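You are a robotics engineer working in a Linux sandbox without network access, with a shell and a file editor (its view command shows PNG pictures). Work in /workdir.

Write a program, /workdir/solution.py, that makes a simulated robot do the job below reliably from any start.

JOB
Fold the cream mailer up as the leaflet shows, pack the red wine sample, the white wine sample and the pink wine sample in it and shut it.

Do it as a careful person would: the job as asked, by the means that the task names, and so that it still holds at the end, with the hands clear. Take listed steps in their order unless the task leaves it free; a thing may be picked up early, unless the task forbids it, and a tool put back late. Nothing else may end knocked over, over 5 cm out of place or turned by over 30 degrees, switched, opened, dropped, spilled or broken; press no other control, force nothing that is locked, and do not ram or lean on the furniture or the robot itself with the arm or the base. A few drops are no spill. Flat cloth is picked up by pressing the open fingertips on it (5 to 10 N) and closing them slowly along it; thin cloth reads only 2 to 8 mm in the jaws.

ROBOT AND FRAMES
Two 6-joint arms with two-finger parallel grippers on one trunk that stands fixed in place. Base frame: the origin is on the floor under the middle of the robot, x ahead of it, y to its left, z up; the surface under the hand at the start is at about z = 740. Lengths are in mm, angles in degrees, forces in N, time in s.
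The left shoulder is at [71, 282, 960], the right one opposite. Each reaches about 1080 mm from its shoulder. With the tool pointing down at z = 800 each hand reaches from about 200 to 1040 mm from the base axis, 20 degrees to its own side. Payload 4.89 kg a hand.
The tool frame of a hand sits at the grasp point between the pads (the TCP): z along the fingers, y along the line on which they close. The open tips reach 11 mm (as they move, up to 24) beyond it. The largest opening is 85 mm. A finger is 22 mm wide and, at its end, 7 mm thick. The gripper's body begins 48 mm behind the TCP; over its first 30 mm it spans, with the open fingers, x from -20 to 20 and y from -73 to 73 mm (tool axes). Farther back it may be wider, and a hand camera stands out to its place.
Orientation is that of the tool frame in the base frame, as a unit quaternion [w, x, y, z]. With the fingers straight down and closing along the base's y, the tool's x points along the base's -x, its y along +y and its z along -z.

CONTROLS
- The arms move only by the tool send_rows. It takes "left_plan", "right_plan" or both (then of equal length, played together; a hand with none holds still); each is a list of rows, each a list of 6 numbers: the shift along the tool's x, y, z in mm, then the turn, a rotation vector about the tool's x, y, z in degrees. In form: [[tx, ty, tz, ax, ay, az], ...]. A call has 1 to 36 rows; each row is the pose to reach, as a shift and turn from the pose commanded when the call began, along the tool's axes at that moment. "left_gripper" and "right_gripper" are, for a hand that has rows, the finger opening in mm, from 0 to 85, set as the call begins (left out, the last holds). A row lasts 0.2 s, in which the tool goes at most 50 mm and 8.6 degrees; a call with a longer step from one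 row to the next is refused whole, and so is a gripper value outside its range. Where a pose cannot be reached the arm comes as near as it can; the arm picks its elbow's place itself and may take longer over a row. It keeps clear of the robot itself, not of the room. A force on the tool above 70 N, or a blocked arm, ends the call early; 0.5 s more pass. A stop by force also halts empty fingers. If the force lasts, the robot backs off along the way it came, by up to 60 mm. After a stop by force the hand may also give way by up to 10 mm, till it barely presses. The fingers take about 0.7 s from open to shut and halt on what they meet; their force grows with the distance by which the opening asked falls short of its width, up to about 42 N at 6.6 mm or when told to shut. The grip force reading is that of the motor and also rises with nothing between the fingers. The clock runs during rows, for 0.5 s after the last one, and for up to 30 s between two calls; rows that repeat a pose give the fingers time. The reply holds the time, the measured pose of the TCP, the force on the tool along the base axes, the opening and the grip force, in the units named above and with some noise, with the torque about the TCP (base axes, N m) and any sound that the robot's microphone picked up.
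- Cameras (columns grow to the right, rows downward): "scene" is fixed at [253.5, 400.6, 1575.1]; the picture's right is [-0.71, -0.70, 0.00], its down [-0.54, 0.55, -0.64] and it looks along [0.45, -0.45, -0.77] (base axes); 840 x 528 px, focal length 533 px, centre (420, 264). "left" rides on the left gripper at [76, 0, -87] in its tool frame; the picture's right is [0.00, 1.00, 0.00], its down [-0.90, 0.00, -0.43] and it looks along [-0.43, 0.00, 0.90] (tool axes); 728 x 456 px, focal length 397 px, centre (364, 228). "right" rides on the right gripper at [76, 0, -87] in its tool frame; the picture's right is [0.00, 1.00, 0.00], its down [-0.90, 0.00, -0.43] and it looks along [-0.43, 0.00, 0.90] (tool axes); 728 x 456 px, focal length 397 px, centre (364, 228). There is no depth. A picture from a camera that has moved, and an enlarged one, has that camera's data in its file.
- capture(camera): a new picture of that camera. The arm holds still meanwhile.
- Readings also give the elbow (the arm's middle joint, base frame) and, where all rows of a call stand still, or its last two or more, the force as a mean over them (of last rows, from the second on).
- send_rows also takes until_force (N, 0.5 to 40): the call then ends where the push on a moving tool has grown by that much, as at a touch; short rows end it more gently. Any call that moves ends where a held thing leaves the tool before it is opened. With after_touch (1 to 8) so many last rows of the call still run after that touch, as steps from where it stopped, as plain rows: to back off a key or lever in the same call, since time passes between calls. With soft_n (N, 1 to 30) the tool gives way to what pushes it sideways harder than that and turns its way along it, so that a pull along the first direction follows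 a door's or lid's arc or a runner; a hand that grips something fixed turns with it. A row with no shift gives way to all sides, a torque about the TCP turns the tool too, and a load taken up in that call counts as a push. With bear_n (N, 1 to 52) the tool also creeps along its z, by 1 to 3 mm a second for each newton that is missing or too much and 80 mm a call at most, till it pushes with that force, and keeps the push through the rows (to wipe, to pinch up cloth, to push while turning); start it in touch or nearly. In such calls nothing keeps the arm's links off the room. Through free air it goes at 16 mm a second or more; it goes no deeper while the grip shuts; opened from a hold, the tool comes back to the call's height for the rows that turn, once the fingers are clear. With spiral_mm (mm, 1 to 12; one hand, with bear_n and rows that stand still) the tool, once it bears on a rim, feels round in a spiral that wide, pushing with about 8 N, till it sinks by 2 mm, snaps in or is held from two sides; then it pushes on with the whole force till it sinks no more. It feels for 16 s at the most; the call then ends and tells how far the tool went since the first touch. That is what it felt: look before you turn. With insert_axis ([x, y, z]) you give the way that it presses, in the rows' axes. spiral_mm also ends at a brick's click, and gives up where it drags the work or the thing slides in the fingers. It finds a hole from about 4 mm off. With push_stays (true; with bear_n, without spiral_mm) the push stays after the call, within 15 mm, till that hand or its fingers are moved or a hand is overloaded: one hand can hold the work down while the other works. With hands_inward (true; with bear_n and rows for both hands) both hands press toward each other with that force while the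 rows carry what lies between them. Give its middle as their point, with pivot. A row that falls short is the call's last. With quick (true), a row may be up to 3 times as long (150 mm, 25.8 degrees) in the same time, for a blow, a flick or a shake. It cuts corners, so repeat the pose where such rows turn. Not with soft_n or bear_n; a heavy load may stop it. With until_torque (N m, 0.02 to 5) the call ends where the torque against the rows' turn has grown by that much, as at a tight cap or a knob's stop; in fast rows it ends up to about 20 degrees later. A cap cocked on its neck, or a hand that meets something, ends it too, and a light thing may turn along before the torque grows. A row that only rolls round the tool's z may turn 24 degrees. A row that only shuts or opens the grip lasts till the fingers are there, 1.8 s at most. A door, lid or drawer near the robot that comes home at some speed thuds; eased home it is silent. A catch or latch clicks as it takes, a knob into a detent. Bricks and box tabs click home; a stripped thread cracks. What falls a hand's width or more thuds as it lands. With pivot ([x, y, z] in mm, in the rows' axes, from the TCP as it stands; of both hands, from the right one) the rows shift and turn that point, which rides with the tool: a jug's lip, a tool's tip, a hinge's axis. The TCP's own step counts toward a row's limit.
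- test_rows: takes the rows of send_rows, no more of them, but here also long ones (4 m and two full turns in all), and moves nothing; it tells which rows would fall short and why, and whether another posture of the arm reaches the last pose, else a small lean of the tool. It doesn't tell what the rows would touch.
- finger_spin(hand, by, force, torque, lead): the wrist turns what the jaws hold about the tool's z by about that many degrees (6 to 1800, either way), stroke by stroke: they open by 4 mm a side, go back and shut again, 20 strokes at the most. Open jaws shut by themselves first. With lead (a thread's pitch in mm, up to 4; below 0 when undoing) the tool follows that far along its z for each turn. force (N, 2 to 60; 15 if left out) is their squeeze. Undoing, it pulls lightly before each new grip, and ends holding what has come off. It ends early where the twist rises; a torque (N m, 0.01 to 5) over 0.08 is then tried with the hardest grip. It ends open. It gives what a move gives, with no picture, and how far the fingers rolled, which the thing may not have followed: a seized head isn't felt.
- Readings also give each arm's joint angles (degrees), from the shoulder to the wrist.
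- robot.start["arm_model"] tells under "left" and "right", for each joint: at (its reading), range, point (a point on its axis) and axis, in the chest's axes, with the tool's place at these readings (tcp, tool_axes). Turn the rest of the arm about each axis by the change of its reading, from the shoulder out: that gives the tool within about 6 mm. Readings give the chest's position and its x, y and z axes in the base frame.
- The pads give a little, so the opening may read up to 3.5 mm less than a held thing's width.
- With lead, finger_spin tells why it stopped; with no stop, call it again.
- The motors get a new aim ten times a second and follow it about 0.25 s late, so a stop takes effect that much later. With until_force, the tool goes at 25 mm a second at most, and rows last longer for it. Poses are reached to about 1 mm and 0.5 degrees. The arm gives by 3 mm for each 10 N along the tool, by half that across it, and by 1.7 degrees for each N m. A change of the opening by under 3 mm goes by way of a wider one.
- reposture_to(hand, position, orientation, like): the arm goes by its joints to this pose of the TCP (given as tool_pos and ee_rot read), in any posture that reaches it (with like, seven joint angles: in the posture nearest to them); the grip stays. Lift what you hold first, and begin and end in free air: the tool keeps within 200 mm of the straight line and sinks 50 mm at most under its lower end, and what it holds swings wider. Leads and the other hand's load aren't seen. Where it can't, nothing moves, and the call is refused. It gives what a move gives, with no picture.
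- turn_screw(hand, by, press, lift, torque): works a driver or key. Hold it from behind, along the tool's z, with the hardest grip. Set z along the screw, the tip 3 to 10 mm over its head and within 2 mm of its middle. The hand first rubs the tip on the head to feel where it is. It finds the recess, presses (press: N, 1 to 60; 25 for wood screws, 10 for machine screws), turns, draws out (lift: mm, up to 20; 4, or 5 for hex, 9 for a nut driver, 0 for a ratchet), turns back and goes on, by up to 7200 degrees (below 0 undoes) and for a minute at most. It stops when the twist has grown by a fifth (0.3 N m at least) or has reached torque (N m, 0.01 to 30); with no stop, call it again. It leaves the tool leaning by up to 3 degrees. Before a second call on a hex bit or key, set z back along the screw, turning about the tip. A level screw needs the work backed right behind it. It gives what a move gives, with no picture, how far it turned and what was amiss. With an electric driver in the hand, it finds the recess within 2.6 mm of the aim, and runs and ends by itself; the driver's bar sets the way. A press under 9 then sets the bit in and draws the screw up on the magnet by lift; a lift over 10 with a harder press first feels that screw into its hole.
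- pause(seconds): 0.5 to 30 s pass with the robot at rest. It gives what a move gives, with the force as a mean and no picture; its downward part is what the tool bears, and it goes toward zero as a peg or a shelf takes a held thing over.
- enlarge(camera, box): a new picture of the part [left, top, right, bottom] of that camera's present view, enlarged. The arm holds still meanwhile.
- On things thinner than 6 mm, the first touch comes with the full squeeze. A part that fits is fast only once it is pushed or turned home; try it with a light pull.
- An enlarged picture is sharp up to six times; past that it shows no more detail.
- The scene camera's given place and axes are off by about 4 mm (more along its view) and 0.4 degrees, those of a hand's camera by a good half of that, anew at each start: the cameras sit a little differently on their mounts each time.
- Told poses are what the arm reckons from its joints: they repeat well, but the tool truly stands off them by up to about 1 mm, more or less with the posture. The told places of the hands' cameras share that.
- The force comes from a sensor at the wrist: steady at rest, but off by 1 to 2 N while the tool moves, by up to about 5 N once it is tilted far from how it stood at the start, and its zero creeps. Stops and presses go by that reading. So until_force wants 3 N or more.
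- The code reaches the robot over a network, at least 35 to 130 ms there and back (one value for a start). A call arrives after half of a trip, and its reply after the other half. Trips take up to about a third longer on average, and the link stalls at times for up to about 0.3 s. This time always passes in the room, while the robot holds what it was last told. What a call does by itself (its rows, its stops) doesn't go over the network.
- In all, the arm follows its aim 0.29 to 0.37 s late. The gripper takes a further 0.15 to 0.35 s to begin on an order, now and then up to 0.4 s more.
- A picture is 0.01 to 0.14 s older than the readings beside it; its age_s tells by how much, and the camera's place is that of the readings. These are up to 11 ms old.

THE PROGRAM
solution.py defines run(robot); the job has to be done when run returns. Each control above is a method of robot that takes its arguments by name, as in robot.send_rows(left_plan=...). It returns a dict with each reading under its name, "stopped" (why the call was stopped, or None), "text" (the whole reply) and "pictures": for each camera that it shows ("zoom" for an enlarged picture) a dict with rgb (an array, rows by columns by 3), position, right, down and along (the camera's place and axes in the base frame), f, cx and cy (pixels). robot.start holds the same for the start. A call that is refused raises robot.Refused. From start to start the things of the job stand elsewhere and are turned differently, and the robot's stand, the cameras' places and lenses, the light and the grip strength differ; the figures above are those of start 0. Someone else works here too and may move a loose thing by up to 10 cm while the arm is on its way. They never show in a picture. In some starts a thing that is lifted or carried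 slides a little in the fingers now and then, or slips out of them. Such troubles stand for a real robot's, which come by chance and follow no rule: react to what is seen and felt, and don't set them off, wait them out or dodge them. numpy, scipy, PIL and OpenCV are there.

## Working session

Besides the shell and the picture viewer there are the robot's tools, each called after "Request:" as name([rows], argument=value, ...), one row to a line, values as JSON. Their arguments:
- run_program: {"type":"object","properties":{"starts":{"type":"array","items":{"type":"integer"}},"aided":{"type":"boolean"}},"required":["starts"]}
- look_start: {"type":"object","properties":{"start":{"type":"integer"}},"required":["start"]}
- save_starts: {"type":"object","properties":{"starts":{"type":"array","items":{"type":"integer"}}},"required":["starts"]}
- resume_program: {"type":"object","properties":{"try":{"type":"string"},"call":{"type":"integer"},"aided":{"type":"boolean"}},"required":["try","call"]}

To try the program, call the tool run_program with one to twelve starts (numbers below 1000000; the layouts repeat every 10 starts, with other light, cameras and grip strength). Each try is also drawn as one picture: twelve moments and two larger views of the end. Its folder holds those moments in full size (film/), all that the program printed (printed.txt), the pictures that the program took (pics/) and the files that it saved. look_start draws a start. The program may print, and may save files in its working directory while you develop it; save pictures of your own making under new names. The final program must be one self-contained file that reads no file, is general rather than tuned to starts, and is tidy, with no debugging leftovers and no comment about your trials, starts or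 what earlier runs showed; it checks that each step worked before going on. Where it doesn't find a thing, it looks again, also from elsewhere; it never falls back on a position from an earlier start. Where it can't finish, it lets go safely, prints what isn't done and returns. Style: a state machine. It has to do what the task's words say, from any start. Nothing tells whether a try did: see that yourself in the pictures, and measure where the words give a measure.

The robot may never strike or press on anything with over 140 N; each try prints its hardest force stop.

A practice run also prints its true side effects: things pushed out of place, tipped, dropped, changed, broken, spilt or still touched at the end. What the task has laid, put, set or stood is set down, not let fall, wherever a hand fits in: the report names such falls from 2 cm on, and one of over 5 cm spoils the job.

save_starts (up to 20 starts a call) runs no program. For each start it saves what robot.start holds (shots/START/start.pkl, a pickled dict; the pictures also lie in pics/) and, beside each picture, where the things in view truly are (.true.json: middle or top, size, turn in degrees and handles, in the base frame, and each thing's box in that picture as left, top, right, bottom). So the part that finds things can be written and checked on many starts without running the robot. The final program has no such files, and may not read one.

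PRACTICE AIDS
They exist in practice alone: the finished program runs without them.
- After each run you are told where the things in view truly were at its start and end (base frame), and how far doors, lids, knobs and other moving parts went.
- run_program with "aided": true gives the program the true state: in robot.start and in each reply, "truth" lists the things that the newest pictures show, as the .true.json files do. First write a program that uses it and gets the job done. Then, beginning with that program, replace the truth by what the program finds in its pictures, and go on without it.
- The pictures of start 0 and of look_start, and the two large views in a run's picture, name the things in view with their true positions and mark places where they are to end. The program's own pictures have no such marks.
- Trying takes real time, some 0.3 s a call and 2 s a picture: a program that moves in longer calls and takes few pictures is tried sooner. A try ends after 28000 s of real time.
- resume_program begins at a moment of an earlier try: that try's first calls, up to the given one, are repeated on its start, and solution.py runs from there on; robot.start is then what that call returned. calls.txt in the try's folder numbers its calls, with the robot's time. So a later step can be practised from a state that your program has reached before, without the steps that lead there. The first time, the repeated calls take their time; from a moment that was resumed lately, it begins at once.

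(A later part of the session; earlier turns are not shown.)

```bash
cd /workdir; sed -n 900,1463p solution.py | head -c 29500
```

```text
        """Like `inner_finger`, with the hand leaning toward the front, so that its palm comes near the wall's top."""
        return self.at(side, vec(u, 0.85 * lean, up), tilted(90 - lean, 0), -Y, gap, (0, gap / 2))

    def lock_wall(self, side):
        """Pinches the inner wall against the outer one and bears on their top with the palm, till the tabs click home. Keeps hold."""
        a = self.arms
        pinch = lambda height: self.astride_wall(side, 94.5, height, 10, 35)
        clicks = a.clicks
        for _ in range(5):
            for gap, u, up, lean in ((44, 60, 21, 0), (36, 68, 19, 10), (28, 75, 21, 25), (18, 84, 24, 35)):
                a.move(side, [self.astride_wall(side, u, up, gap, lean)], grip=gap, rest=2)
                require(a.read(side, 'force')[2] < 25, f'the {NAME[side]} inner wall is caught on something')
            a.move(side, [pinch(23)], grip=0, rest=2)
            if a.gap(side) < 13:
                a.move(side, [pinch(23)], grip=8, rest=2)
                a.move(side, [pinch(-9)], speed=3, rest=2)
                a.move(side, [pinch(14)], speed=4)
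            if a.clicks > clicks:
                a.move(side, [pinch(14)], grip=0, rest=2)
                self.mailer, self.expected = self.mailer.changed(angles={**sided(side, ROLLED), 'front wall': 85, 'back wall': 85}), {}
                return
        raise Setback(f'the {NAME[side]} inner wall does not click into its slots')

    def grasp_wall(self, side):
        a = self.arms
        over = lambda height: self.astride_wall(side, 85, height, 30, 0)
        a.move(side, [over(150)], grip=30, rest=1)
        self.confirm(-side)
        a.move(side, [over(80)])
        require(not a.move(side, [over(10)], until_force=8), 'the fingers met something beside the wall')
        a.move(side, [a.aim[side]], grip=0)
        require(6 < a.gap(side) < 13, f'the {NAME[side]} wall is not in the fingers')

    def carry_box(self, goal):
        """Takes the box by its side walls to the goal, sets it down and lets go."""
        a = self.arms
        move = goal @ inv(self.box)
        a.play({s: [a.shifted(s, 5 * Z), pose(5 * Z) @ move @ a.aim[s], move @ a.aim[s]] for s in NAME}, speed=20, rest=1)
        self.mailer = Thing(MAILER, goal, self.mailer.angles)
        a.play({s: [a.aim[s]] for s in NAME}, {s: 30 for s in NAME}, rest=3)
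        a.play({s: [a.shifted(s, 90 * Z), self.astride_wall(s, 85, 150, 30, 0)] for s in NAME})


# ---------------------------------------------------------------- the bottles

WINES = ('red', 'white', 'pink')
BERTH = 62.0                                        # how far from the middle the two outer bottles lie in the box
CLEAR_OF_WINGS = 82.0                               # their sides are then brought within this, well inside the lid's wings
BODY = -9.0                                         # middle of a bottle's body, from the middle of its length
UPRIGHT_GRASPS = ((12, 0), (16, 0), (21, 0))        # (lean, skew); these fit into the box
FAR_GRASPS = [(lean, skew) for lean in (15, 25, 35, 45) for skew in (0, 15, -15, 30, -30)]


def grasp(bottle, end, lean, skew=0, height=0):
    """The tool pose on a lying bottle; the camera is toward this end, and the hand leans that way."""
    z = vec(0, -end * sind(lean), -cosd(lean))
    return bottle @ pose((0, BODY, 0), turn(Z, skew)) @ pose((height + 3 + 11 * sind(lean)) * Z - tip_length(46) * z, axes(z, end * Y))


class Packing(Bench):
    def hand_for(self, wine):
        return LEFT if self.bottles[wine].place[1, 3] > self.box[1, 3] else RIGHT

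    def choose_grasp(self, side, bottle, grasps):
        """The first of these grasps that the hand reaches with its camera toward the robot, or None."""
        homeward = unit(vec(60, -side * 420, TABLE) - bottle[:3, 3]) @ bottle[:3, 1]
        ends = [end for end in sorted((1, -1), key=lambda end: -end * homeward) if end * homeward > -0.3]
        for lean, skew in grasps:
            for end in ends:
                if self.arms.reaches(side, [grasp(bottle, end, lean, skew, height) for height in (100, -5)]):
                    return end, lean, skew

    def sight(self, side, wine):
        """Where the hand's camera shows the bottle. A faint outline will do where it lay before."""
        views, before = [self.view(side)], self.bottles.pop(wine)
        seen = find_bottles(views, self.edge).get(wine) or fit(before, views)
        require(support(seen, views) >= 10, f'the {wine} wine is not where it was')
        self.bottles[wine] = seen
        return seen.place

    def pick(self, side, wine, grasps):
        """Takes the bottle up, after a look from above and another from close by; gives the grasp."""
        a = self.arms
        for _ in range(3):
            bottle = self.bottles[wine].place
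            hold = self.choose_grasp(side, bottle, grasps)
            require(hold, f'the {wine} wine is out of reach')
            over = lambda height: grasp(bottle, *hold, height)
            if a.aim[side][2, 3] > TABLE + 200:
                a.move(side, [self.beside(side, 300)])
            for height in (100, 28):
                a.move(side, [over(height)], grip=85 if hold[2] else 66, rest=1)
                seen = self.sight(side, wine)
                shift, turned = apart(seen, bottle)
                if shift > 15 or turned > 10:
                    a.move(side, [over(100)])
                    break
                bottle = seen
            else:
                a.move(side, [over(22)])
                require(not a.move(side, [over(0)], until_force=8), f'the fingers met something beside the {wine} wine')
                a.move(side, [over(0)], grip=0)
                require(41 < a.gap(side) < 50, f'the {wine} wine is not in the fingers')
                a.carrying = side
                del self.bottles[wine]
                a.move(side, [over(22)], speed=12)
                return hold[:2]
        raise Setback(f'the {wine} wine keeps moving')

    def release(self, side, low):
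        """Sets the bottle down. The grip is eased first, so that the fingers don't spring out against its neighbours."""
        a = self.arms
        a.move(side, [low], speed=4, rest=1)
        a.carrying = None
        for gap in (44, 49):
            a.move(side, [low], grip=gap, rest=3)

    def beside(self, side, height):
        return self.clear_of(side, vec(300, 0, height), tilted(78, 0), -Y)

    def off_lane(self, points, lane):
        """How far these points lie outside the lane, where card and hands come low while the box is folded."""
        u, v = lane - points[..., 1], points[..., 0] - self.edge - OVERHANG
        return abs(u) - np.where(u > 0, np.interp(v, (260, 400), (343, 200)), np.interp(v, (60, 100, 190, 300), (330, 305, 305, 200)))

    def free_spot(self, wine, lane, taken):
        """The nearest place on the bottle's side of the lane where it lies free and is easy to reach, or None."""
        points, clear = self.room
        middle = self.bottles[wine].place[:3, 3]
        side = LEFT if middle[1] > lane else RIGHT
        spots = points[clear & (self.off_lane(points - 48 * X, lane) > 35) & (side * (lane - points[..., 1]) > 0)
                       & (np.hypot(points[..., 0] - 60, points[..., 1] + side * 420) < 870) & (points[..., 0] > self.edge + 80)]
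        for obstacle, room in [(taken, 70)] + [(bottle.rim(), 85) for other, bottle in self.bottles.items() if other != wine]:
            spots = spots[KDTree(obstacle[:, :2]).query(spots[:, :2])[0] > room]
        return min(spots, key=lambda spot: np.linalg.norm(spot - middle), default=None)

    def move_aside(self, wine, lane, taken):
        """Carries a bottle low over the table to a free place beside the lane."""
        a, side = self.arms, LEFT if self.bottles[wine].place[1, 3] > lane else RIGHT
        spot = self.free_spot(wine, lane, taken)
        require(spot is not None, f'there is no free place for the {wine} wine')
        end, lean = self.pick(side, wine, FAR_GRASPS)
        lying = pose(spot, turn(Z, 90 * end))
        a.move(side, [grasp(lying, end, lean, 0, 22), grasp(lying, end, lean, 0, 10)], speed=30)
        self.release(side, grasp(lying, end, lean, 0, -0.5))
        self.bottles[wine] = Thing(BOTTLE, lying)
        a.move(side, [a.shifted(side, 120 * Z), self.beside(side, 300)])

    def slid(self, side, bottle):
        """How far the carried bottle is from where it should be, along its length."""
        views = [self.view(side)]
        seen = fit(search(Thing(BOTTLE, bottle), views, 20, 4, [0]), views)
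        return (inv(bottle) @ seen.place)[1, 3] if support(seen, views) >= 10 else 0

    def lay(self, side, end, lean, way):
        """Takes the carried bottle round the lid and over a side wall, lays it down and pushes it this way to its berth."""
        a = self.arms
        lying = lambda u, height: self.box @ pose((u, 4, 3 + height), turn(Z, 90 + 90 * end))
        there = apply(inv(self.box), a.aim[side][:3, 3])
        wide = pose(self.box[:3, 0] * side * max(0, 260 - side * there[0])) @ a.aim[side]
        a.move(side, [wide, grasp(lying(side * 240, 22), end, lean)], speed=35, rest=1)
        slid = self.slid(side, lying(side * 240, 22))
        self.confirm(-side)
        over = lambda u, height: grasp(lying(u, height) @ pose((0, -slid, 0)), end, lean)
        a.move(side, [over(side * 185, 82), over(26 * way, 82), over(26 * way, 26)], speed=35)
        require(not a.move(side, [over(26 * way, 5)], until_force=8), 'something lies in the berth')
        self.release(side, over(26 * way, -0.5))
        a.move(side, [over(26 * way, 26)], speed=12)
        if way:
            self.nudge(side, lying(26 * way, 0), way)
        self.leave_box(side)

    def in_box(self, side, u, v, height):
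        return self.at(side, vec(side * u, v, height), tilted(78, 0), -Y)

    def enter_box(self, side):
        self.arms.move(side, [self.in_box(side, side * 150, -5, 200), self.in_box(side, 0, -5, 100)], grip=0, rest=1)
        self.confirm(-side)

    def leave_box(self, side):
        self.arms.move(side, [self.in_box(side, 0, -5, 100), self.in_box(side, side * 150, -5, 200)])

    def nudge(self, side, bottle, way):
        """Lowers the shut fingers beside a bottle in the box and pushes it this way to its berth."""
        a = self.arms
        u, v, _ = apply(inv(self.box) @ bottle, (0, BODY, 0))
        a.move(side, [self.in_box(side, u - way * 42, v, 30)], grip=0, speed=25, rest=2)
        require(not a.move(side, [self.in_box(side, u - way * 42, v, 8)], until_force=8), 'the fingers came down on a bottle')
        a.move(side, [self.in_box(side, way * (BERTH - 35), v, 8)], speed=8, rest=1)
        a.move(side, [self.in_box(side, way * (BERTH - 44), v, 8), self.in_box(side, way * (BERTH - 44), v, 40)], speed=15)

    def drag(self, side, bottle, shift, degrees=0):
        """Bears on a bottle with the shut fingers, leaning away from the nearest side wall, and slides it."""
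        a = self.arms
        start = apply(bottle, (0, BODY, 17))
        u = apply(inv(self.box), start)[0]
        z = self.box[:3, 0] * np.interp(u, (-130, -100, -60, 60, 100, 130), (0.3, 0, -0.3, 0.3, 0, -0.3)) - Z
        def finger(share, height):
            rotation = turn(Z, (share - 0.5) * degrees) @ axes(z, -self.box[:3, 1])
            return pose(start + share * shift + height * Z - tip_length(0) * rotation[:, 2], rotation)
        a.move(side, [finger(0, 90), finger(0, 26)], grip=0)
        require(a.move(side, [finger(0, -6)], until_force=4), 'the bottle was not felt under the fingers')
        level = (apply(a.measured(side), tip_length(0) * Z) - start)[2] - 2.5
        a.move(side, [finger(0, level)] * 2 + [finger(1, level)], speed=6, rest=1)
        a.move(side, [finger(1, 90)], speed=25)

    def crowding(self, wine):
        """The shift that makes room for the fingers beside a bottle on the table; None if there is room."""
        bottle = self.bottles[wine].place
        near = [self.mailer.rim()] + [other.rim() for name, other in self.bottles.items() if name != wine]
        across, along, height = apply(inv(bottle), np.vstack(near)).T
        close = (abs(along - BODY) < 40) & (abs(across) < np.interp(height, (20, 65), (46, 80))) & (6 < height) & (height < 100)
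        if close.any():
            return bottle[:3, 0] * -60 * np.sign(across[close].sum())


# ---------------------------------------------------------------- the lid

LID = 113.3
HOLD, STRADDLE = 30, 32                             # the fingers lead the lid this far from the flap's crease, and this far apart
TUCKED = 124                                        # the flap is bent this far on its way into the box
FLAP_AT_REST = 46                                   # and springs back to this when it is free
ENTERED = 20                                        # with the lid no farther open, the flap is behind the front wall


class Shutting(Bench):
    def opening(self):
        """How far the lid stands open."""
        return 180 - self.angle('back wall') - self.angle('lid')

    def on_lid(self, opening, along, inward, u=0.0):
        """A point that rides with the lid, when that stands open by this angle."""
        lean = self.angle('back wall')
        return vec(u, HALF_WIDTH + WALL * cosd(lean) - along * cosd(opening) - inward * sind(opening),
                   SKIN + WALL * sind(lean) + along * sind(opening) - inward * cosd(opening))

    def on_flap(self, opening, fold, along, outward, u=0.0):
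        return self.on_lid(opening, LID + along * cosd(fold) + outward * sind(fold), along * sind(fold) - outward * cosd(fold), u)

    def on_flap_edge(self, side, along, gap=3, fold=0):
        """The fingers astride the tuck flap, their tips this far from its crease."""
        point = lambda *where: self.on_flap(self.opening(), fold, *where)
        return self.at(side, point(along, 0, 10 + along / 2), (point(0, 0) - point(1, 0)) * cosd(30) - X * sind(30), X, gap)

    def off_lid(self, side, fold=0):
        """The way from over the tuck flap out to the side."""
        clear = self.on_flap_edge(side, 90, 45, fold)
        return [clear, pose(self.box[:3, 0] * side * 100 + 30 * Z) @ clear]

    def hold_lid(self, side):
        a = self.arms
        a.move(side, self.off_lid(side)[::-1], grip=45)
        self.confirm(-side)
        a.move(side, [self.on_flap_edge(side, 20)])
        a.move(side, [a.aim[side]], grip=0)
        require(1 < a.gap(side) < 6, 'the tuck flap is not in the fingers')

    def wing(self, side):
        """Bends a wing so far that it springs back square to the lid, which the other hand holds."""
        a = self.arms

        def push(angle, radius=43, along=68):
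            out, inward = swing(angle, radius) - (0, SKIN)
            heading = 90 + np.interp(angle, (0, 60, 150), (12, 0, -18))
            return self.touch(side, self.on_lid(self.opening(), along, inward, 92 + out), vec(-sind(angle), -cosd(angle), 0),
                              tilted(35, heading), -Y)
        self.hold_lid(-side)
        a.move(side, [push(-20, 150, 120), push(-20, 100), push(-20)], grip=0)
        a.move(side, [push(t) for t in [*range(0, 161, 10), 168]], speed=12, rest=1)
        a.move(side, [push(t) for t in (150, 125, 100, 75)] + [push(70, 90), self.at(side, vec(250, -20, 200), tilted(50, 90), -Y)], speed=25)
        a.move(-side, [a.aim[-side]], grip=45, rest=2)
        a.move(-side, self.off_lid(-side))

    def backstop(self, room=1.0, u=25, height=48):
        """The right fingertips behind the back wall."""
        return self.touch(RIGHT, vec(u, HALF_WIDTH + 2 + 48 * cosd(self.angle('back wall')) + room, height), -Y, tilted(30, 115), -Y)

    def back_box(self):
        self.arms.move(RIGHT, [self.backstop(25, 190, 90), self.backstop(14)], grip=0)
        self.arms.move(RIGHT, [self.backstop()], speed=6)

    def crease_flap(self):
        """Bends the tuck flap forward, while the other hand keeps the box from sliding back."""
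        a = self.arms
        hold = lambda fold: self.on_flap_edge(LEFT, 20, 3, fold)
        self.hold_lid(LEFT)
        self.back_box()
        a.move(LEFT, [hold(t) for t in np.linspace(5, self.opening(), 18)], speed=20, rest=1)
        a.move(LEFT, [hold(t) for t in (82, 70, 58, 48)], speed=20)
        a.move(LEFT, [a.aim[LEFT]], grip=35, rest=2)
        a.play({LEFT: self.off_lid(LEFT, 48), RIGHT: [self.backstop(14), self.backstop(25, 190, 90)]})

    def astride(self, opening, fold, room=0):
        """The left hand over the lid's corner: one fingertip on the outside of the flap, the other behind the lid."""
        z = tilted(min(opening + 90 - fold / 2, np.interp(opening, (80, 96), (95, 75))), 0)
        return self.at(LEFT, self.on_flap(opening, fold, HOLD, SKIN + room), z, X, STRADDLE, (0, STRADDLE / 2))

    def on_top(self, opening, elevation):
        """The left hand with its farther fingertip on the lid."""
        point = self.on_lid(opening, LID - HOLD, -SKIN)
        return self.at(LEFT, point, tilted(elevation, 0), X, STRADDLE, (0, -STRADDLE / 2 - 7 * (elevation > 90 + opening)))

    def close_lid(self):
        """Bends the flap in, leads the lid down till the flap is behind the front wall, and presses it home."""
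        a = self.arms
        opening, fold = self.opening(), FLAP_AT_REST
        start = self.astride(opening, fold, 14) if opening > ENTERED else self.on_top(ENTERED, 95)
        a.move(LEFT, [pose(50 * Z) @ start], grip=STRADDLE)
        self.confirm(RIGHT)
        self.back_box()
        a.move(LEFT, [start])
        if opening > ENTERED:
            lower = max(opening - 25, 40)
            a.move(LEFT, [self.astride(opening + (lower - opening) * share, fold + (TUCKED - fold) * share)
                          for share in np.linspace(0.04, 1, 6)], speed=12)
            a.move(LEFT, [self.astride(t, TUCKED) for t in np.linspace(lower, ENTERED, 10)[1:]], speed=8)
            a.move(LEFT, [self.on_top(ENTERED, elevation) for elevation in (65, 80, 95)], speed=8)
        a.move(LEFT, [self.on_top(t, 100) for t in (14, 10, 6, 2, -2)], speed=4, rest=3)
        resistance = a.read(LEFT, 'force')[2]
        a.move(LEFT, [a.shifted(LEFT, 12 * Z)], speed=4)
        a.play({LEFT: [a.shifted(LEFT, 60 * Z), a.shifted(LEFT, 120 * Z)], RIGHT: [self.backstop(14), self.backstop(25, 190, 90)]})
        require(resistance < 15, 'something keeps the lid from shutting')


# ---------------------------------------------------------------- the state machine

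class Job(Placing, Folding, Packing, Shutting):
    """Each state does one step, checks it and names the next state. After a setback the same state is tried again."""

    def __init__(self, robot):
        super().__init__(robot)
        self.visits = Counter()
        self.lane = None
        self.berths = []

    def survey(self):
        views = self.overview(25 * ((self.visits['survey'] - 1) % 3))
        blank = search(Thing(MAILER, pose((800, 0, TABLE))), views[:2], 300, 20, range(0, 360, 6))
        self.calibrate(search(blank, views, 24, 8, range(-6, 7, 3)), views)
        self.edge = table_edge(views, 0)
        chart = Chart(views)
        self.room = chart.points, chart.share('green', 64) > 0.97
        self.bottles.update(find_bottles(views, self.edge))
        return 'make_room'

    def goal(self, inward=OVERHANG):
        return pose((self.edge + inward, self.lane, TABLE), turn(Z, -90))

    def find_missing(self, wines):
        """Looks over the table for bottles whose place isn't known; failing that, from elsewhere."""
        for shift in (0, 40, -30):
            if set(wines) <= set(self.bottles):
                return
            self.bottles.update(find_bottles(self.overview(shift), self.edge))
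        require(set(wines) <= set(self.bottles), 'a wine sample is not to be seen')

    def make_room(self):
        """Chooses the lane in which the box is folded, and takes out of the way what lies there."""
        def in_lane(lane):
            return [wine for wine, bottle in self.bottles.items() if self.off_lane(bottle.rim(), lane).min() < 0]

        def cost(lane):
            return sum(1 if self.free_spot(wine, lane, self.mailer.rim()) is not None else 9 for wine in in_lane(lane))
        self.find_missing(WINES)
        if self.lane is None:
            self.lane = min(range(-60, 61, 10), key=lambda lane: (cost(lane), abs(lane - self.box[1, 3] / 4)))
        swept = self.swept(self.goal())
        for wine, bottle in list(self.bottles.items()):
            if wine in in_lane(self.lane) or KDTree(swept[:, :2]).query(bottle.rim()[:, :2])[0].min() < 12:
                self.move_aside(wine, self.lane, swept)
        return 'place_blank'

    def place_blank(self):
        goal = self.goal()
        for _ in range(9):
            self.observe()
            shift, turned = apart(self.box, goal)
            if shift < 20 and turned < 1.5 and self.overhangs():
                return 'align_cameras'
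            if self.can_pull(goal):
                self.pull_blank(goal)
            elif turned > 12:
                self.turn_blank((-90 - heading_of(self.box) + 180) % 360 - 180)
            else:
                self.shove(self.squared(max(self.box[0, 3] + 8, goal[0, 3] + 15)))
        raise Setback("the blank does not come to the table's edge")

    def align_cameras(self):
        """The blank now lies where both cameras see it from several sides."""
        views = self.overview()
        self.observe()
        self.calibrate(self.mailer, views + self.views)
        return 'raise_back_wall'

    def keep_overhang(self):
        if not self.overhangs():
            self.shove(self.squared(self.edge + OVERHANG))
            self.observe()
            require(self.overhangs(), "the mailer does not come back to the table's edge")

    def raise_back_wall(self):
        if self.angle('back wall') < 50:
            self.keep_overhang()
            if self.angle('back wall') < 15:
                self.loosen_back()
            self.fold({'back wall': 65}, self.back_wall)
        require(self.angle('back wall') > 50, 'the back wall does not stand')
        return 'raise_front_wall'

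    def raise_front_wall(self):
        if self.angle('front wall') < 50:
            self.keep_overhang()
            self.fold({'front wall': 69}, self.front_wall)
        require(self.angle('front wall') > 50, 'the front wall does not stand')
        return 'fold_ears'

    def fold_ears(self):
        for side in NAME:
            folded = lambda: min(self.angle('front ear', side), self.angle('back ear', side)) > 60
            if not folded():
                self.keep_overhang()
                self.fold(sided(side, {'front ear': 82, 'back ear': 82}), self.ears, side)
            require(folded(), f'a {NAME[side]} ear is not folded in')
        self.keep_overhang()
        return 'raise_outer_walls'

    def raise_outer_walls(self):
        for side in (RIGHT, LEFT):
            if self.angle('outer wall', side) < 35:
                self.fold(sided(side, {'outer wall': 45}), self.outer_wall, side)
            require(self.angle('outer wall', side) > 35, f'the {NAME[side]} outer wall does not stand')
        return 'roll_inner_walls'

    def roll_inner_walls(self):
        """One hand rolls a wall while the other holds the box: first by the far ears, then by the wall that is made."""
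        a = self.arms
        unmade = lambda: [side for side in NAME if self.angle('outer wall', side) < 80]
        for side in set(NAME) - set(unmade()):
            self.grasp_wall(side)
        if len(unmade()) == 2:
            self.stand_walls(RIGHT)
            self.roll_wall(LEFT)
            self.lock_wall(LEFT)
            a.move(RIGHT, [a.shifted(RIGHT, 80 * Z), self.at(RIGHT, vec(190, -10, 190), -Z, X - Y)])
        for side in unmade():
            self.observe(sides=[side])
            self.roll_wall(side)
            self.lock_wall(side)
        self.carry_box(self.goal(np.clip(730 - self.edge, 60, 85)))
        self.observe()
        require(not unmade(), 'a side wall has come undone')
        return 'fetch_bottle'

    def next_berth(self):
        """To which side of the box the next bottle goes: the first away from where the second comes in, the last in the middle."""
        if self.berths:
            return -sum(self.berths)
        return -self.hand_for(WINES[1]) if WINES[1] in self.bottles else RIGHT

    def fetch_bottle(self):
        wine = WINES[len(self.berths)]
        if wine in bottles_in(self.mailer, self.views):
            return 'stow_bottle'
        if wine not in self.bottles:
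            self.find_missing([wine])
            self.observe()
        side, bottle, shift = self.hand_for(wine), self.bottles[wine].place, self.crowding(wine)
        if shift is not None:
            self.arms.move(side, [self.beside(side, 300)])
            self.drag(side, self.bottles.pop(wine).place, shift)
            self.arms.move(side, [self.beside(side, 300)])
        elif self.choose_grasp(side, bottle, UPRIGHT_GRASPS):
            self.lay(side, *self.pick(side, wine, UPRIGHT_GRASPS), self.next_berth())
        else:
            self.move_aside(wine, self.box[1, 3], self.mailer.rim())
        self.observe()
        return 'fetch_bottle'

    def stow_bottle(self):
        """Sees that the bottle leaves room for the next ones, the wings and the flap, and pushes it there if not."""
        wine = WINES[len(self.berths)]
        seen = bottles_in(self.mailer, self.views).get(wine)
        if not seen:
            return 'fetch_bottle'
        lying = inv(self.box) @ seen.place
        u, v, skew = *lying[:2, 3], (heading_of(lying) + 90) % 180 - 90
        way = -sum(self.berths) if self.berths else int(np.copysign(1, u))
        side = RIGHT if u < 0 else LEFT
        self.visits[wine] += 1
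        patient = self.visits[wine] < 6
        if patient and (v < -4 or abs(skew) > 25 or way * u < 15 * abs(way)):
            self.enter_box(side)
            self.drag(side, seen.place, self.box[:3, :3] @ vec(40 * way - u, 4 - v, 0), np.clip(-skew, -35, 35))
        elif patient and way and (abs(u) < BERTH - 8 or abs(skew) > 12):
            self.enter_box(side)
            self.nudge(side, seen.place, way)
        else:
            self.berths.append(way)
            return 'fetch_bottle' if len(self.berths) < len(WINES) else 'clear_sides'
        self.leave_box(side)
        self.observe()
        return 'stow_bottle'

    def clear_sides(self):
        """Slides the outer bottles inward, away from where the wings will come down."""
        for bottle in bottles_in(self.mailer, self.views).values():
            u, v, _ = apply(inv(self.box), bottle.rim()).T
            outermost = max(u[abs(v) < 35], key=abs, default=0)
            if abs(outermost) > CLEAR_OF_WINGS and self.visits['clear_sides'] < 5:
                side = RIGHT if outermost < 0 else LEFT
                self.enter_box(side)
                self.drag(side, bottle.place, self.box[:3, 0] * side * (abs(outermost) - CLEAR_OF_WINGS + 7))
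                self.leave_box(side)
                self.observe()
                return 'clear_sides'
        return 'fold_wings'

    def fold_wings(self):
        for side in NAME:
            if self.angle('wing', side) < 75:
                self.fold(sided(side, {'wing': 87}), self.wing, side)
            require(self.angle('wing', side) > 75, f'the {NAME[side]} wing is not folded in')
        return 'fold_tuck_flap'

    def fold_tuck_flap(self):
        if self.angle('tuck flap') < 20:
            self.fold({'tuck flap': FLAP_AT_REST}, self.crease_flap)
        require(self.angle('tuck flap') > 20, 'the tuck flap is not folded')
        return 'shut_lid'

    def shut_lid(self):
        if self.opening() > ENTERED:
            self.mailer = self.mailer.changed(angles={'tuck flap': FLAP_AT_REST})
        self.fold({'lid': 180 - self.angle('back wall'), 'tuck flap': 88}, self.close_lid)
        require(self.opening() <= 3, 'the lid does not stay shut')
        return None

    def run(self, state='survey'):
        recover = False
        while state:
            self.visits[state] += 1
            if self.visits[state] > (20 if 'bottle' in state else 6):
                return self.give_up(state)
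            try:
                if recover:
                    self.withdraw()
                    if state != 'survey':
                        self.observe()
                state, recover = getattr(self, state)(), False
            except (Setback, self.arms.robot.Refused) as setback:
                print(f'{state}: {setback}')
                recover = True
        print('The mailer is folded, packed and shut.')

    def give_up(self, state):
        print(f"Not done: {state.replace('_', ' ')}, and the steps after it.")
        try:
            self.withdraw()
        except (Setback, self.arms.robot.Refused) as setback:
            print(f'The hands are not clear: {setback}')


def run(robot):
    Job(robot).run()
```

```bash
cd /workdir; ls runs | tail -15; ls runs/063_start8832; cat dev/res.py; cat dev/probe_wall.py; cat dev/mk.sh dev/mkd.sh; cat dev/dbg.py
```

```text
060_start7712
060_start9043
060_start93799
061_start40126
062_start93799
063_start15063
063_start22974
063_start3150
063_start34705
063_start47216
063_start62847
063_start6421
063_start80458
063_start8832
063_start99129
calls.txt
film
film.png
pics
printed.txt
solution.py
"""res.py rundir [call]: lists states, or prints the RESUME line"""
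import sys,pickle,zlib,base64
S=pickle.load(open(f'/workdir/runs/{sys.argv[1]}/log.pkl','rb'))['states']
if len(sys.argv)<3: print({n:d['state'] for n,d in S.items()})
else: n=int(sys.argv[2]); print(f"RESUME = ({n}, {base64.b64encode(zlib.compress(pickle.dumps(S[n]))).decode()!r})")
def run(robot):
    np.set_printoptions(precision=1, suppress=True, linewidth=200)
    a = Arms(robot); T = {}
    def peek(tag):
        T.clear()
        for cam in ('scene', 'right'):
            T.update({t['name'][13:]: t for t in robot.capture(camera=cam).get('truth') or []})
        print(tag, 'F', a.read(LEFT, 'force'), 'M', a.read(LEFT, 'moment'), 'z', a.read(LEFT, 'tool_pos'), 'g', a.gap(LEFT), [l for l in a.reply['text'].split('\n') if 'heard' in l],
              [(n[5:], T[n]['now']) for n in ('left wall top', 'left inner wall', 'left outer wall') if n in T])
    go = lambda dz, **k: a.move(LEFT, [a.shifted(LEFT, dz * Z)], **k)
    peek('pressed')
    go(-5, speed=3, rest=2); peek('deeper')
    go(22, speed=4); peek('eased')
    go(9, grip=18, rest=2); peek('opened')
    go(0, grip=0, rest=2); peek('shut')
    go(0, grip=8, rest=2)
    go(-26, speed=3, rest=2); peek('again')
    go(17, speed=4); peek('eased')
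#!/bin/bash
cd /workdir/dev; cat "$@" > ../solution.py; python3 -m py_compile ../solution.py
#!/bin/bash
# mkd.sh [python lines appended]
cd /workdir/dev; cat core.py eyes.py bench.py st.py pk.py lid.py job.py dbg.py > ../solution.py
for l in "$@"; do echo "$l" >> ../solution.py; done; python3 -m py_compile ../solution.py


# ================================================================ DEBUG WRAPPER
import time, pickle, base64, zlib, traceback
np.set_printoptions(precision=1, suppress=True, linewidth=250)
RESUME = None
STOP_AT = None
MAX_SETBACKS = 6
PEEK = False
FOREIGN = None
def short(n):
    if n in ('cream mailer', 'floor'): return 'base'
    n = n.replace('cream mailer ', '').replace('lid wing', 'wing')
    return 'lid' if n == 'lid' else n.split()[0] if n.endswith('sample') else ''.join(w[0] for w in n.split())
class Spy:
    def __init__(s, robot):
        s.r, s.n, s.start, s.Refused = robot, 0, robot.start, robot.Refused
        s.truth, s.job, s.t0, s.t = {}, None, time.time(), 0
        s.out = open('trace.txt', 'w'); s.take(robot.start)
    def take(s, r):
        s.truth.update({short(t['name']): t for t in r.get('truth') or []})
        s.t = r.get('time_s', s.t)
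    def say(s, *a):
        print(f'#{s.n}', *a, file=s.out, flush=True)
        if a[0].startswith('!!'): print(f'#{s.n} t={s.t:.0f}', *a)
    def __getattr__(s, name):
        f = getattr(s.r, name)
        def call(**k):
            s.n += 1
            r = f(**k); s.take(r)
            if name == 'send_rows':
                Bi = inv(s.job.box) if s.job.mailer else np.eye(4)
                who = [fr.name for fr in traceback.extract_stack() if fr.name not in ('call', 'send', 'play', 'move')][-1]
                o = f"#{s.n} t={s.t:.0f} {who}"
                for h in NAME.values():
                    w, x, y, z = r[h + '_ee_rot']; g = r[h + '_finger_gap']
                    P = pose(r[h + '_tool_pos'], Rotation.from_quat([x, y, z, w]).as_matrix())
                    o += f" | {h[0]}{'*' if h + '_plan' in k else ''}{apply(Bi @ P, [0, 0, tip_length(min(g, 85))])} F{Bi[:3, :3] @ r[h + '_force']} g{g}"
                extra = [l[:150] for l in r['text'].split('\n') if not l.startswith(('time_s', 'left_', 'right_', 'chest', 'left joints allow', 'right joints allow'))]
                print(o, extra or '', file=s.out, flush=True)
                if who == 'lock_wall' and PEEK and min(r['left_finger_gap'] if 'left_plan' in k else r['right_finger_gap'], 85) < 13:
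                    s.n += 1; s.take(s.r.capture(camera='scene')); s.say('  peek', *[f"{n}={s.truth[n]['now']}" for n in ('lwt', 'liw', 'rwt', 'riw') if n in s.truth])
            return r
        return call
class Quit(BaseException): pass
class Dbg(Job):
    def __init__(s, robot):
        s.spy = Spy(robot); super().__init__(s.spy); s.spy.job = s; s.log = []; s.states = {}; s.shots = []; s.count = 0
    def view(s, side):
        v = super().view(side); v.n = s.spy.n
        s.shots.append(dict(n=v.n, side=side, tool=s.arms.measured(side), gap=s.arms.gap(side), mount=s.mounts[side], truth=dict(s.spy.truth),
                            who=traceback.extract_stack()[-2].name, mailer=s.mailer and (s.mailer.place, s.mailer.angles)))
        return v
    def versus(s, tag):
        T = s.spy.truth; b = T.get('base')
        o = f"{tag} box {s.box[:2, 3]} {heading_of(s.box):.1f}"
        if b: o += f" err {s.box[:2, 3] - b['centre'][:2]} {(heading_of(s.box) - b['yaw'] + 180) % 360 - 180:.1f}"
        A = {short(n): a for n, a in s.mailer.angles.items()}
        for n in sorted(set(A) | {n for n, t in T.items() if abs(t.get('now', 0)) > 3}):
            o += f" {n}={A.get(n, 0):.0f}" + (f"/{T[n]['now']:.0f}" if n in T else '')
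        s.spy.say(o)
    def bottles_versus(s):
        for n, b in s.bottles.items():
            t = s.spy.truth.get(n)
            s.spy.say(' ', n, b.place[:2, 3], round(heading_of(b.place)), t and ('err', b.place[:2, 3] - t['centre'][:2], round((heading_of(b.place) - t['yaw'] + 180) % 360 - 180)))
    def locate(s, views, expected, turned):
        t0 = time.time(); found = super().locate(views, expected, turned)
        s.log.append(dict(views=[v.n for v in views], expected=expected, before=(s.mailer.place, s.mailer.angles), found=(found.place, found.angles), truth=dict(s.spy.truth)))
        s.note = f's{support(found, views)} {time.time() - t0:.1f}s'
        return found
    def observe(s, *a, **k):
        super().observe(*a, **k); s.versus('observe ' + s.note); s.save()
    def save(s):
        pickle.dump(dict(log=s.log, shots=s.shots, states=s.states, edge=s.edge), open('log.pkl', 'wb'))
    def snapshot(s, name):
        thing = lambda t: t and (t.place, t.angles)
        keep = {k: v for k, v in s.__dict__.items() if k not in ('arms', 'spy', 'log', 'states', 'shots', 'views', 'mailer', 'bottles', 'room', 'note')}
        s.states[s.spy.n] = dict(state=name, keep=keep, mailer=thing(s.mailer), bottles={n: thing(b) for n, b in s.bottles.items()},
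                                 room=s.room and np.packbits(s.room[1]), aim=dict(s.arms.aim), truth=dict(s.spy.truth))
        s.states[s.spy.n] = pickle.loads(pickle.dumps(s.states[s.spy.n])); s.save()
    def restore(s, n, blob):
        d = pickle.loads(zlib.decompress(base64.b64decode(blob))); s.__dict__.update(d['keep']); s.spy.n = n; s.spy.truth = {**d['truth'], **s.spy.truth}
        s.mailer = d['mailer'] and Thing(MAILER, *d['mailer']); s.bottles = {n: Thing(BOTTLE, *b) for n, b in d['bottles'].items()}
        P = Chart([]).points; s.room = P, np.unpackbits(d['room'])[:P[..., 0].size].reshape(P.shape[:2]).astype(bool)
        s.arms.aim = d['aim']; s.visits = Counter(); s.count = 0; s.views = [s.view(h) for h in NAME]
        if FOREIGN:
            s.arms.aim = {h: s.arms.measured(h) for h in NAME}; s.observe(); return FOREIGN
        return d['state']
def logged(name):
    plain = getattr(Job, name)
    def state(s):
        if name == STOP_AT: raise Quit
        s.spy.say(f'== {name} ({time.time() - s.spy.t0:.0f} s real)'); s.snapshot(name)
        try:
            out = plain(s)
        except (Setback, s.spy.Refused) as e:
            s.spy.say('!! SETBACK', e, [f.name for f in traceback.extract_tb(e.__traceback__)][2:-1]); s.count += 1
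            s.spy.capture(camera='scene')
            s.save()
            if s.count > MAX_SETBACKS: raise Quit
            raise
        if name in ('survey', 'make_room', 'align_cameras'): s.versus(f'{name} edge {s.edge} lane {s.lane}'); s.bottles_versus()
        if name in ('stow_bottle', 'clear_sides'): s.spy.say('  seen', [(w, (inv(s.box) @ b.place)[:2, 3], round(heading_of(inv(s.box) @ b.place))) for w, b in bottles_in(s.mailer, s.views).items()])
        if name in ('stow_bottle', 'clear_sides'): s.spy.say('  truth', [(n, apply(inv(s.box), t['centre']), round(t['yaw'] - heading_of(s.box))) for n, t in s.spy.truth.items() if n in ('red', 'white', 'pink') and n not in s.bottles])
        return out
    setattr(Dbg, name, state)
for _n in 'survey make_room place_blank raise_back_wall raise_front_wall fold_ears raise_outer_walls roll_inner_walls fetch_bottle stow_bottle clear_sides fold_wings shut_lid fold_tuck_flap align_cameras'.split():
    if hasattr(Job, _n): logged(_n)
def run(robot):
    job = Dbg(robot)
    try:
        job.run(job.restore(*RESUME)) if RESUME else job.run()
    except Quit:
        pass
    finally:
        job.save()
```

```bash
cd /workdir; sed -n 160,215p runs/063_start8832/calls.txt | cut -c1-260
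```

```text
160 295.1 s send_rows
161 297.8 s send_rows
162 299.1 s send_rows
163 300.3 s send_rows
164 301.8 s send_rows
165 304.5 s send_rows
166 304.6 s capture
167 304.7 s capture
168 307.5 s send_rows
169 307.5 s capture
170 308.7 s send_rows
171 310.0 s send_rows
172 312.0 s send_rows
173 313.4 s send_rows
174 315.4 s send_rows
175 316.7 s send_rows
176 318.0 s send_rows
177 321.8 s send_rows
178 331.8 s send_rows
179 333.1 s send_rows
180 335.3 s send_rows
181 337.9 s send_rows
182 339.8 s send_rows
183 340.8 s send_rows
184 342.8 s send_rows
185 345.7 s send_rows
186 349.7 s send_rows
187 352.3 s send_rows
188 354.3 s send_rows
189 356.6 s send_rows
190 358.3 s send_rows
191 358.4 s capture
192 362.5 s send_rows
193 372.5 s send_rows
194 373.8 s send_rows
195 375.3 s send_rows
196 376.8 s send_rows
197 379.0 s send_rows
198 381.0 s send_rows
199 384.1 s send_rows
200 387.4 s send_rows
201 389.3 s send_rows
202 390.6 s send_rows
203 392.6 s send_rows
204 395.1 s send_rows
205 397.5 s send_rows
206 400.4 s send_rows
207 400.4 s capture
208 400.5 s capture
209 401.7 s test_rows
210 401.8 s test_rows
211 404.3 s send_rows
212 406.8 s send_rows
213 406.9 s capture
214 410.0 s send_rows
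215 410.0 s capture
```

```bash
cd /workdir/dev; cat core.py probe_wall.py > ../solution.py; ls ../pics | head -50; ls ../start0/pics; ls ../shots | head -30
```

```text
final_check.png
leaf.png
m.png
m1.png
scenes0.png
scenes1.png
v.png
000_left.json
000_left.png
000_right.json
000_right.png
000_scene.json
000_scene.png
0
1
2
3
4
5
6
7
8
9
```

Request:
resume_program(try="063_start8832", call=185, aided=true)

```text
start 8832: the program ran to its end; ended at 367 s after 21 calls; force stops 0; side effects: club box right front ear is still touched; club box left side is still touched; club box left inner is still touched; picture: runs/064_start8832/film.png
truly, at the start (base frame, mm): cream mailer middle [756.0, 189.0, 741.0], turned -65.0 degrees; red wine sample middle [732.0, 491.0, 748.0], turned 166.0 degrees; cream mailer inside top [760.0, 191.0, 743.0], turned -65.0 degrees; white wine sample middle [895.0, 527.0, 748.0], turned -65.0 degrees; pink wine sample middle [846.0, -189.0, 748.0], turned -47.0 degrees; cream mailer right front ear middle [729.0, 37.0, 741.0], turned to -0.0 degrees (shut 90.0, open 0.0); cream mailer right inner wall middle [844.0, 2.0, 741.0], turned to 0.0 degrees (shut 90.0, open 0.0); cream mailer right wall top middle [829.0, 33.0, 741.0], turned to 0.0 degrees (shut 90.0, open 0.0); cream mailer right outer wall middle [814.0, 66.0, 741.0], turned to -0.0 degrees (shut 90.0, open 0.0); cream mailer front wall middle [674.0, 150.0, 741.0], turned to 0.0 degrees (shut 90.0, open 0.0); cream mailer right back ear middle [891.0, 113.0, 741.0], turned to 0.0 degrees (shut 90.0, open 0.0); cream mailer left inner wall middle [668.0, 376.0, 741.0], turned to 0.0 degrees (shut 90.0, open 0.0); cream mailer left wall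 top middle [683.0, 344.0, 741.0], turned to 0.0 degrees (shut 90.0, open 0.0); cream mailer left front ear middle [621.0, 265.0, 741.0], turned to -0.0 degrees (shut 90.0, open 0.0); cream mailer left outer wall middle [698.0, 312.0, 741.0], turned to -0.0 degrees (shut 90.0, open 0.0); cream mailer back wall middle [839.0, 228.0, 741.0], turned to -0.0 degrees (shut 90.0, open 0.0)
truly, at the end (base frame, mm): cream mailer middle [638.0, 57.0, 749.0], turned -95.0 degrees; red wine sample middle [689.0, 585.0, 748.0], turned 90.0 degrees; cream mailer inside top [642.0, 57.0, 750.0], turned -95.0 degrees; white wine sample middle [895.0, 527.0, 748.0], turned -65.0 degrees; pink wine sample middle [846.0, -332.0, 748.0], turned -90.0 degrees; cream mailer left inner wall middle [646.0, 151.0, 791.0], turned to 117.7 degrees (shut 90.0, open 0.0); cream mailer left outer wall middle [646.0, 157.0, 788.0], turned to 90.3 degrees (shut 90.0, open 0.0); cream mailer left wall top middle [646.0, 152.0, 822.0], turned to 62.0 degrees (shut 90.0, open 0.0); cream mailer left back ear middle [683.0, 151.0, 790.0], turned to 89.9 degrees (shut 90.0, open 0.0); cream mailer left front ear middle [612.0, 157.0, 787.0], turned to 89.8 degrees (shut 90.0, open 0.0); cream mailer right back ear middle [666.0, -54.0, 776.0], turned to 76.4 degrees (shut 90.0, open 0.0); cream mailer right front ear middle [594.0, -45.0, 774.0], turned to 82.3 degrees (shut 90.0, open 0.0); cream mailer right outer wall middle [626.0, -73.0, 760.0], turned to 37.6 degrees (shut 90.0, open 0.0); cream mailer right wall top middle [624.0, -102.0, 780.0], turned to 1.1 degrees (shut 90.0, open 0.0); cream mailer right lid wing middle [702.0, -73.0, 862.0], turned to 0.6 degrees (shut 90.0, open 0.0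); cream mailer right inner wall middle [621.0, -131.0, 800.0], turned to 1.2 degrees (shut 90.0, open 0.0)
truly, parts that move: cream mailer right front ear turns from 90 (shut) to 0 (open) degrees: -0 at the start, -2.2 to 160.3 on the way, 82.3 at the end; cream mailer right inner wall turns from 90 (shut) to 0 (open) degrees: 0 at the start, 0 to 5 on the way, 1.2 at the end; cream mailer right wall top turns from 90 (shut) to 0 (open) degrees: 0 at the start, 0 to 6 on the way, 1.1 at the end; cream mailer right outer wall turns from 90 (shut) to 0 (open) degrees: -0 at the start, -0 to 93.4 on the way, 37.6 at the end; cream mailer front wall turns from 90 (shut) to 0 (open) degrees: 0 at the start, 0 to 135.8 on the way, 91.6 at the end; cream mailer right back ear turns from 90 (shut) to 0 (open) degrees: 0 at the start, -2.3 to 155.6 on the way, 76.4 at the end; cream mailer left inner wall turns from 90 (shut) to 0 (open) degrees: 0 at the start, 0 to 117.9 on the way, 117.7 at the end; cream mailer left wall top turns from 90 (shut) to 0 (open) degrees: 0 at the start, 0 to 77.6 on the way, 62 at the end
pressed F [-1.9  2.2 -1.5] M [-0.2 -0.3 -0.2] z [652.4 153.5 783.7] g 9.6 [] [('wall top', 67.3), ('inner wall', 112.7), ('outer wall', 90.1)]
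deeper F [-5.2  2.5  8.9] M [-0.2 -0.2 -0.4] z [652.4 153.4 783.2] g 9.6 [] [('wall top', 67.3), ('inner wall', 112.7), ('outer wall', 90.1)]
eased F [-2.8  1.7 -6. ] M [ 0.7 -0.4 -0.3] z [653.5 153.1 798.2] g 10.5 [] [('wall top', 64.2), ('inner wall', 115.6), ('outer wall', 90.2)]
opened F [-2.1  1.4 -1.7] M [-0.2 -0.4 -0.1] z [653.1 153.4 808.8] g 18.3 [] [('wall top', 62.2), ('inner wall', 106.5), ('outer wall', 89.4)]
shut F [-1.5  2.6 -1.6] M [ 0.9 -0.4 -0.2] z [653.3 153.3 809.3] g 11.7 [] [('wall top', 62.6), ('inner wall', 117.2), ('outer wall', 90.2)]
again F [-2.2  1.4  0.9] M [-0.5 -0.4 -0.6] z [652.4 153.  786.5] g 10.8 [] [('wall top', 62.6), ('inner wall', 117.2), ('outer wall', 90.3)]
eased F [-2.   2.  -1.1] M [ 0.1 -0.2 -0.3] z [652.9 153.1 800.7] g 11.1 [] [('wall top', 62.0), ('inner wall', 117.7), ('outer wall', 90.3)]
```

```bash
cd /workdir/dev; ./mkd.sh "PEEK = True" "STOP_AT = 'fetch_bottle'"
```

```text
(no output)
```

Request:
run_program(starts=[8832,102], aided=true)

```text
start 8832: the program ran to its end; ended at 405 s after 224 calls; force stops 0; side effects: none; picture: runs/065_start8832/film.png
truly, at the start (base frame, mm): cream mailer middle [756.0, 189.0, 741.0], turned -65.0 degrees; red wine sample middle [732.0, 491.0, 748.0], turned 166.0 degrees; cream mailer inside top [760.0, 191.0, 743.0], turned -65.0 degrees; white wine sample middle [895.0, 527.0, 748.0], turned -65.0 degrees; pink wine sample middle [846.0, -189.0, 748.0], turned -47.0 degrees; cream mailer right front ear middle [729.0, 37.0, 741.0], turned to -0.0 degrees (shut 90.0, open 0.0); cream mailer right inner wall middle [844.0, 2.0, 741.0], turned to 0.0 degrees (shut 90.0, open 0.0); cream mailer right wall top middle [829.0, 33.0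, 741.0], turned to 0.0 degrees (shut 90.0, open 0.0); cream mailer right outer wall middle [814.0, 66.0, 741.0], turned to -0.0 degrees (shut 90.0, open 0.0); cream mailer front wall middle [674.0, 150.0, 741.0], turned to 0.0 degrees (shut 90.0, open 0.0); cream mailer right back ear middle [891.0, 113.0, 741.0], turned to 0.0 degrees (shut 90.0, open 0.0); cream mailer left inner wall middle [668.0, 376.0, 741.0], turned to 0.0 degrees (shut 90.0, open 0.0); cream mailer left wall top middle [683.0, 344.0, 741.0], turned to 0.0 degrees (shut 90.0, open 0.0); cream mailer left front ear middle [621.0, 265.0, 741.0], turned to -0.0 degrees (shut 90.0, open 0.0); cream mailer left outer wall middle [698.0, 312.0, 741.0], turned to -0.0 degrees (shut 90.0, open 0.0); cream mailer back wall middle [839.0, 228.0, 741.0], turned to -0.0 degrees (shut 90.0, open 0.0)
truly, at the end (base frame, mm): cream mailer middle [689.0, 49.0, 741.0], turned -87.0 degrees; red wine sample middle [689.0, 585.0, 748.0], turned 90.0 degrees; cream mailer inside top [693.0, 49.0, 743.0], turned -87.0 degrees; white wine sample middle [895.0, 527.0, 748.0], turned -65.0 degrees; pink wine sample middle [845.0, -332.0, 748.0], turned -90.0 degrees; cream mailer left lid wing middle [753.0, 168.0, 863.0], turned to 0.1 degrees (shut 90.0, open 0.0); cream mailer right lid wing middle [766.0, -64.0, 863.0], turned to 0.5 degrees (shut 90.0, open 0.0); cream mailer tuck flap middle [769.0, 53.0, 948.0], turned to 0.0 degrees (shut 90.0, open 0.0); cream mailer left wall top middle [684.0, 149.0, 807.0], turned to 88.5 degrees (shut 90.0, open 0.0); cream mailer right wall top middle [695.0, -52.0, 807.0], turned to 89.2 degrees (shut 90.0, open 0.0); cream mailer lid middle [760.0, 52.0, 863.0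], turned to -0.4 degrees (shut 90.0, open 0.0); cream mailer right front ear middle [660.0, -53.0, 774.0], turned to 89.5 degrees (shut 90.0, open 0.0); cream mailer left outer wall middle [684.0, 152.0, 774.0], turned to 89.5 degrees (shut 90.0, open 0.0); cream mailer right outer wall middle [695.0, -55.0, 774.0], turned to 89.5 degrees (shut 90.0, open 0.0); cream mailer left front ear middle [650.0, 147.0, 774.0], turned to 89.5 degrees (shut 90.0, open 0.0); cream mailer left inner wall middle [684.0, 145.0, 775.0], turned to 90.9 degrees (shut 90.0, open 0.0)
truly, parts that move: cream mailer right front ear turns from 90 (shut) to 0 (open) degrees: -0 at the start, -3.5 to 162.2 on the way, 89.5 at the end; cream mailer right inner wall turns from 90 (shut) to 0 (open) degrees: 0 at the start, 0 to 107.7 on the way, 90.1 at the end; cream mailer right wall top turns from 90 (shut) to 0 (open) degrees: 0 at the start, 0 to 91.8 on the way, 89.2 at the end; cream mailer right outer wall turns from 90 (shut) to 0 (open) degrees: -0 at the start, -0 to 93.6 on the way, 89.5 at the end; cream mailer front wall turns from 90 (shut) to 0 (open) degrees: 0 at the start, 0 to 136.5 on the way, 87.2 at the end; cream mailer right back ear turns from 90 (shut) to 0 (open) degrees: 0 at the start, -0.4 to 155.5 on the way, 89.6 at the end; cream mailer left inner wall turns from 90 (shut) to 0 (open) degrees: 0 at the start, 0 to 110.6 on the way, 90.9 at the end; cream mailer left wall top turns from 90 (shut) to 0 (open) degrees: 0 at the start, 0 to 89.8 on the way, 88.5 at the end

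start 102: the program ran to its end; ended at 394 s after 222 calls; force stops 0; side effects: none; picture: runs/065_start102/film.png
truly, at the start (base frame, mm): cream mailer middle [756.0, 189.0, 741.0], turned -65.0 degrees; red wine sample middle [732.0, 491.0, 748.0], turned 166.0 degrees; cream mailer inside top [760.0, 191.0, 743.0], turned -65.0 degrees; white wine sample middle [895.0, 527.0, 748.0], turned -65.0 degrees; pink wine sample middle [846.0, -189.0, 748.0], turned -47.0 degrees; cream mailer right front ear middle [729.0, 37.0, 741.0], turned to -0.0 degrees (shut 90.0, open 0.0); cream mailer left front ear middle [621.0, 265.0, 741.0], turned to -0.0 degrees (shut 90.0, open 0.0); cream mailer right inner wall middle [844.0, 2.0, 741.0], turned to 0.0 degrees (shut 90.0, open 0.0); cream mailer right wall top middle [829.0, 33.0, 741.0], turned to 0.0 degrees (shut 90.0, open 0.0); cream mailer left inner wall middle [668.0, 376.0, 741.0], turned to 0.0 degrees (shut 90.0, open 0.0); cream mailer right outer wall middle [814.0, 66.0, 741.0], turned to -0.0 degrees (shut 90.0, open 0.0); cream mailer front wall middle [674.0, 150.0, 741.0], turned to 0.0 degrees (shut 90.0, open 0.0); cream mailer left wall top middle [683.0, 344.0, 741.0], turned to 0.0 degrees (shut 90.0, open 0.0); cream mailer left outer wall middle [698.0, 312.0, 741.0], turned to -0.0 degrees (shut 90.0, open 0.0); cream mailer right back ear middle [891.0, 113.0, 741.0], turned to 0.0 degrees (shut 90.0, open 0.0); cream mailer left back ear middle [784.0, 341.0, 741.0], turned to 0.0 degrees (shut 90.0, open 0.0)
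truly, at the end (base frame, mm): cream mailer middle [690.0, 49.0, 741.0], turned -88.0 degrees; red wine sample middle [686.0, 584.0, 748.0], turned 90.0 degrees; cream mailer inside top [694.0, 49.0, 743.0], turned -88.0 degrees; white wine sample middle [895.0, 527.0, 748.0], turned -65.0 degrees; pink wine sample middle [843.0, -331.0, 748.0], turned -90.0 degrees; cream mailer left lid wing middle [750.0, 168.0, 864.0], turned to 0.1 degrees (shut 90.0, open 0.0); cream mailer right lid wing middle [760.0, -64.0, 864.0], turned to 1.2 degrees (shut 90.0, open 0.0); cream mailer tuck flap middle [761.0, 52.0, 949.0], turned to 0.0 degrees (shut 90.0, open 0.0); cream mailer left wall top middle [686.0, 149.0, 806.0], turned to 92.7 degrees (shut 90.0, open 0.0); cream mailer right wall top middle [694.0, -51.0, 806.0], turned to 92.6 degrees (shut 90.0, open 0.0); cream mailer lid middle [756.0, 52.0, 863.0], turned to -0.1 degrees (shut 90.0, open 0.0); cream mailer left outer wall middle [686.0, 153.0, 774.0], turned to 89.6 degrees (shut 90.0, open 0.0); cream mailer right outer wall middle [694.0, -54.0, 774.0], turned to 89.6 degrees (shut 90.0, open 0.0); cream mailer left inner wall middle [686.0, 146.0, 774.0], turned to 86.7 degrees (shut 90.0, open 0.0); cream mailer right inner wall middle [694.0, -47.0, 774.0], turned to 86.8 degrees (shut 90.0, open 0.0); cream mailer left back ear middle [720.0, 151.0, 774.0], turned to 89.5 degrees (shut 90.0, open 0.0)
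truly, parts that move: cream mailer right front ear turns from 90 (shut) to 0 (open) degrees: -0 at the start, -2.2 to 160.6 on the way, 89.5 at the end; cream mailer left front ear turns from 90 (shut) to 0 (open) degrees: -0 at the start, -2.2 to 162.2 on the way, 89.5 at the end; cream mailer right inner wall turns from 90 (shut) to 0 (open) degrees: 0 at the start, 0 to 109.7 on the way, 86.8 at the end; cream mailer right wall top turns from 90 (shut) to 0 (open) degrees: 0 at the start, 0 to 99 on the way, 92.6 at the end; cream mailer left inner wall turns from 90 (shut) to 0 (open) degrees: 0 at the start, 0 to 111.6 on the way, 86.7 at the end; cream mailer right outer wall turns from 90 (shut) to 0 (open) degrees: -0 at the start, -0 to 92.6 on the way, 89.6 at the end; cream mailer front wall turns from 90 (shut) to 0 (open) degrees: 0 at the start, 0 to 135.7 on the way, 91.1 at the end; cream mailer left wall top turns from 90 (shut) to 0 (open) degrees: 0 at the start, 0 to 94.1 on the way, 92.7 at the end
```

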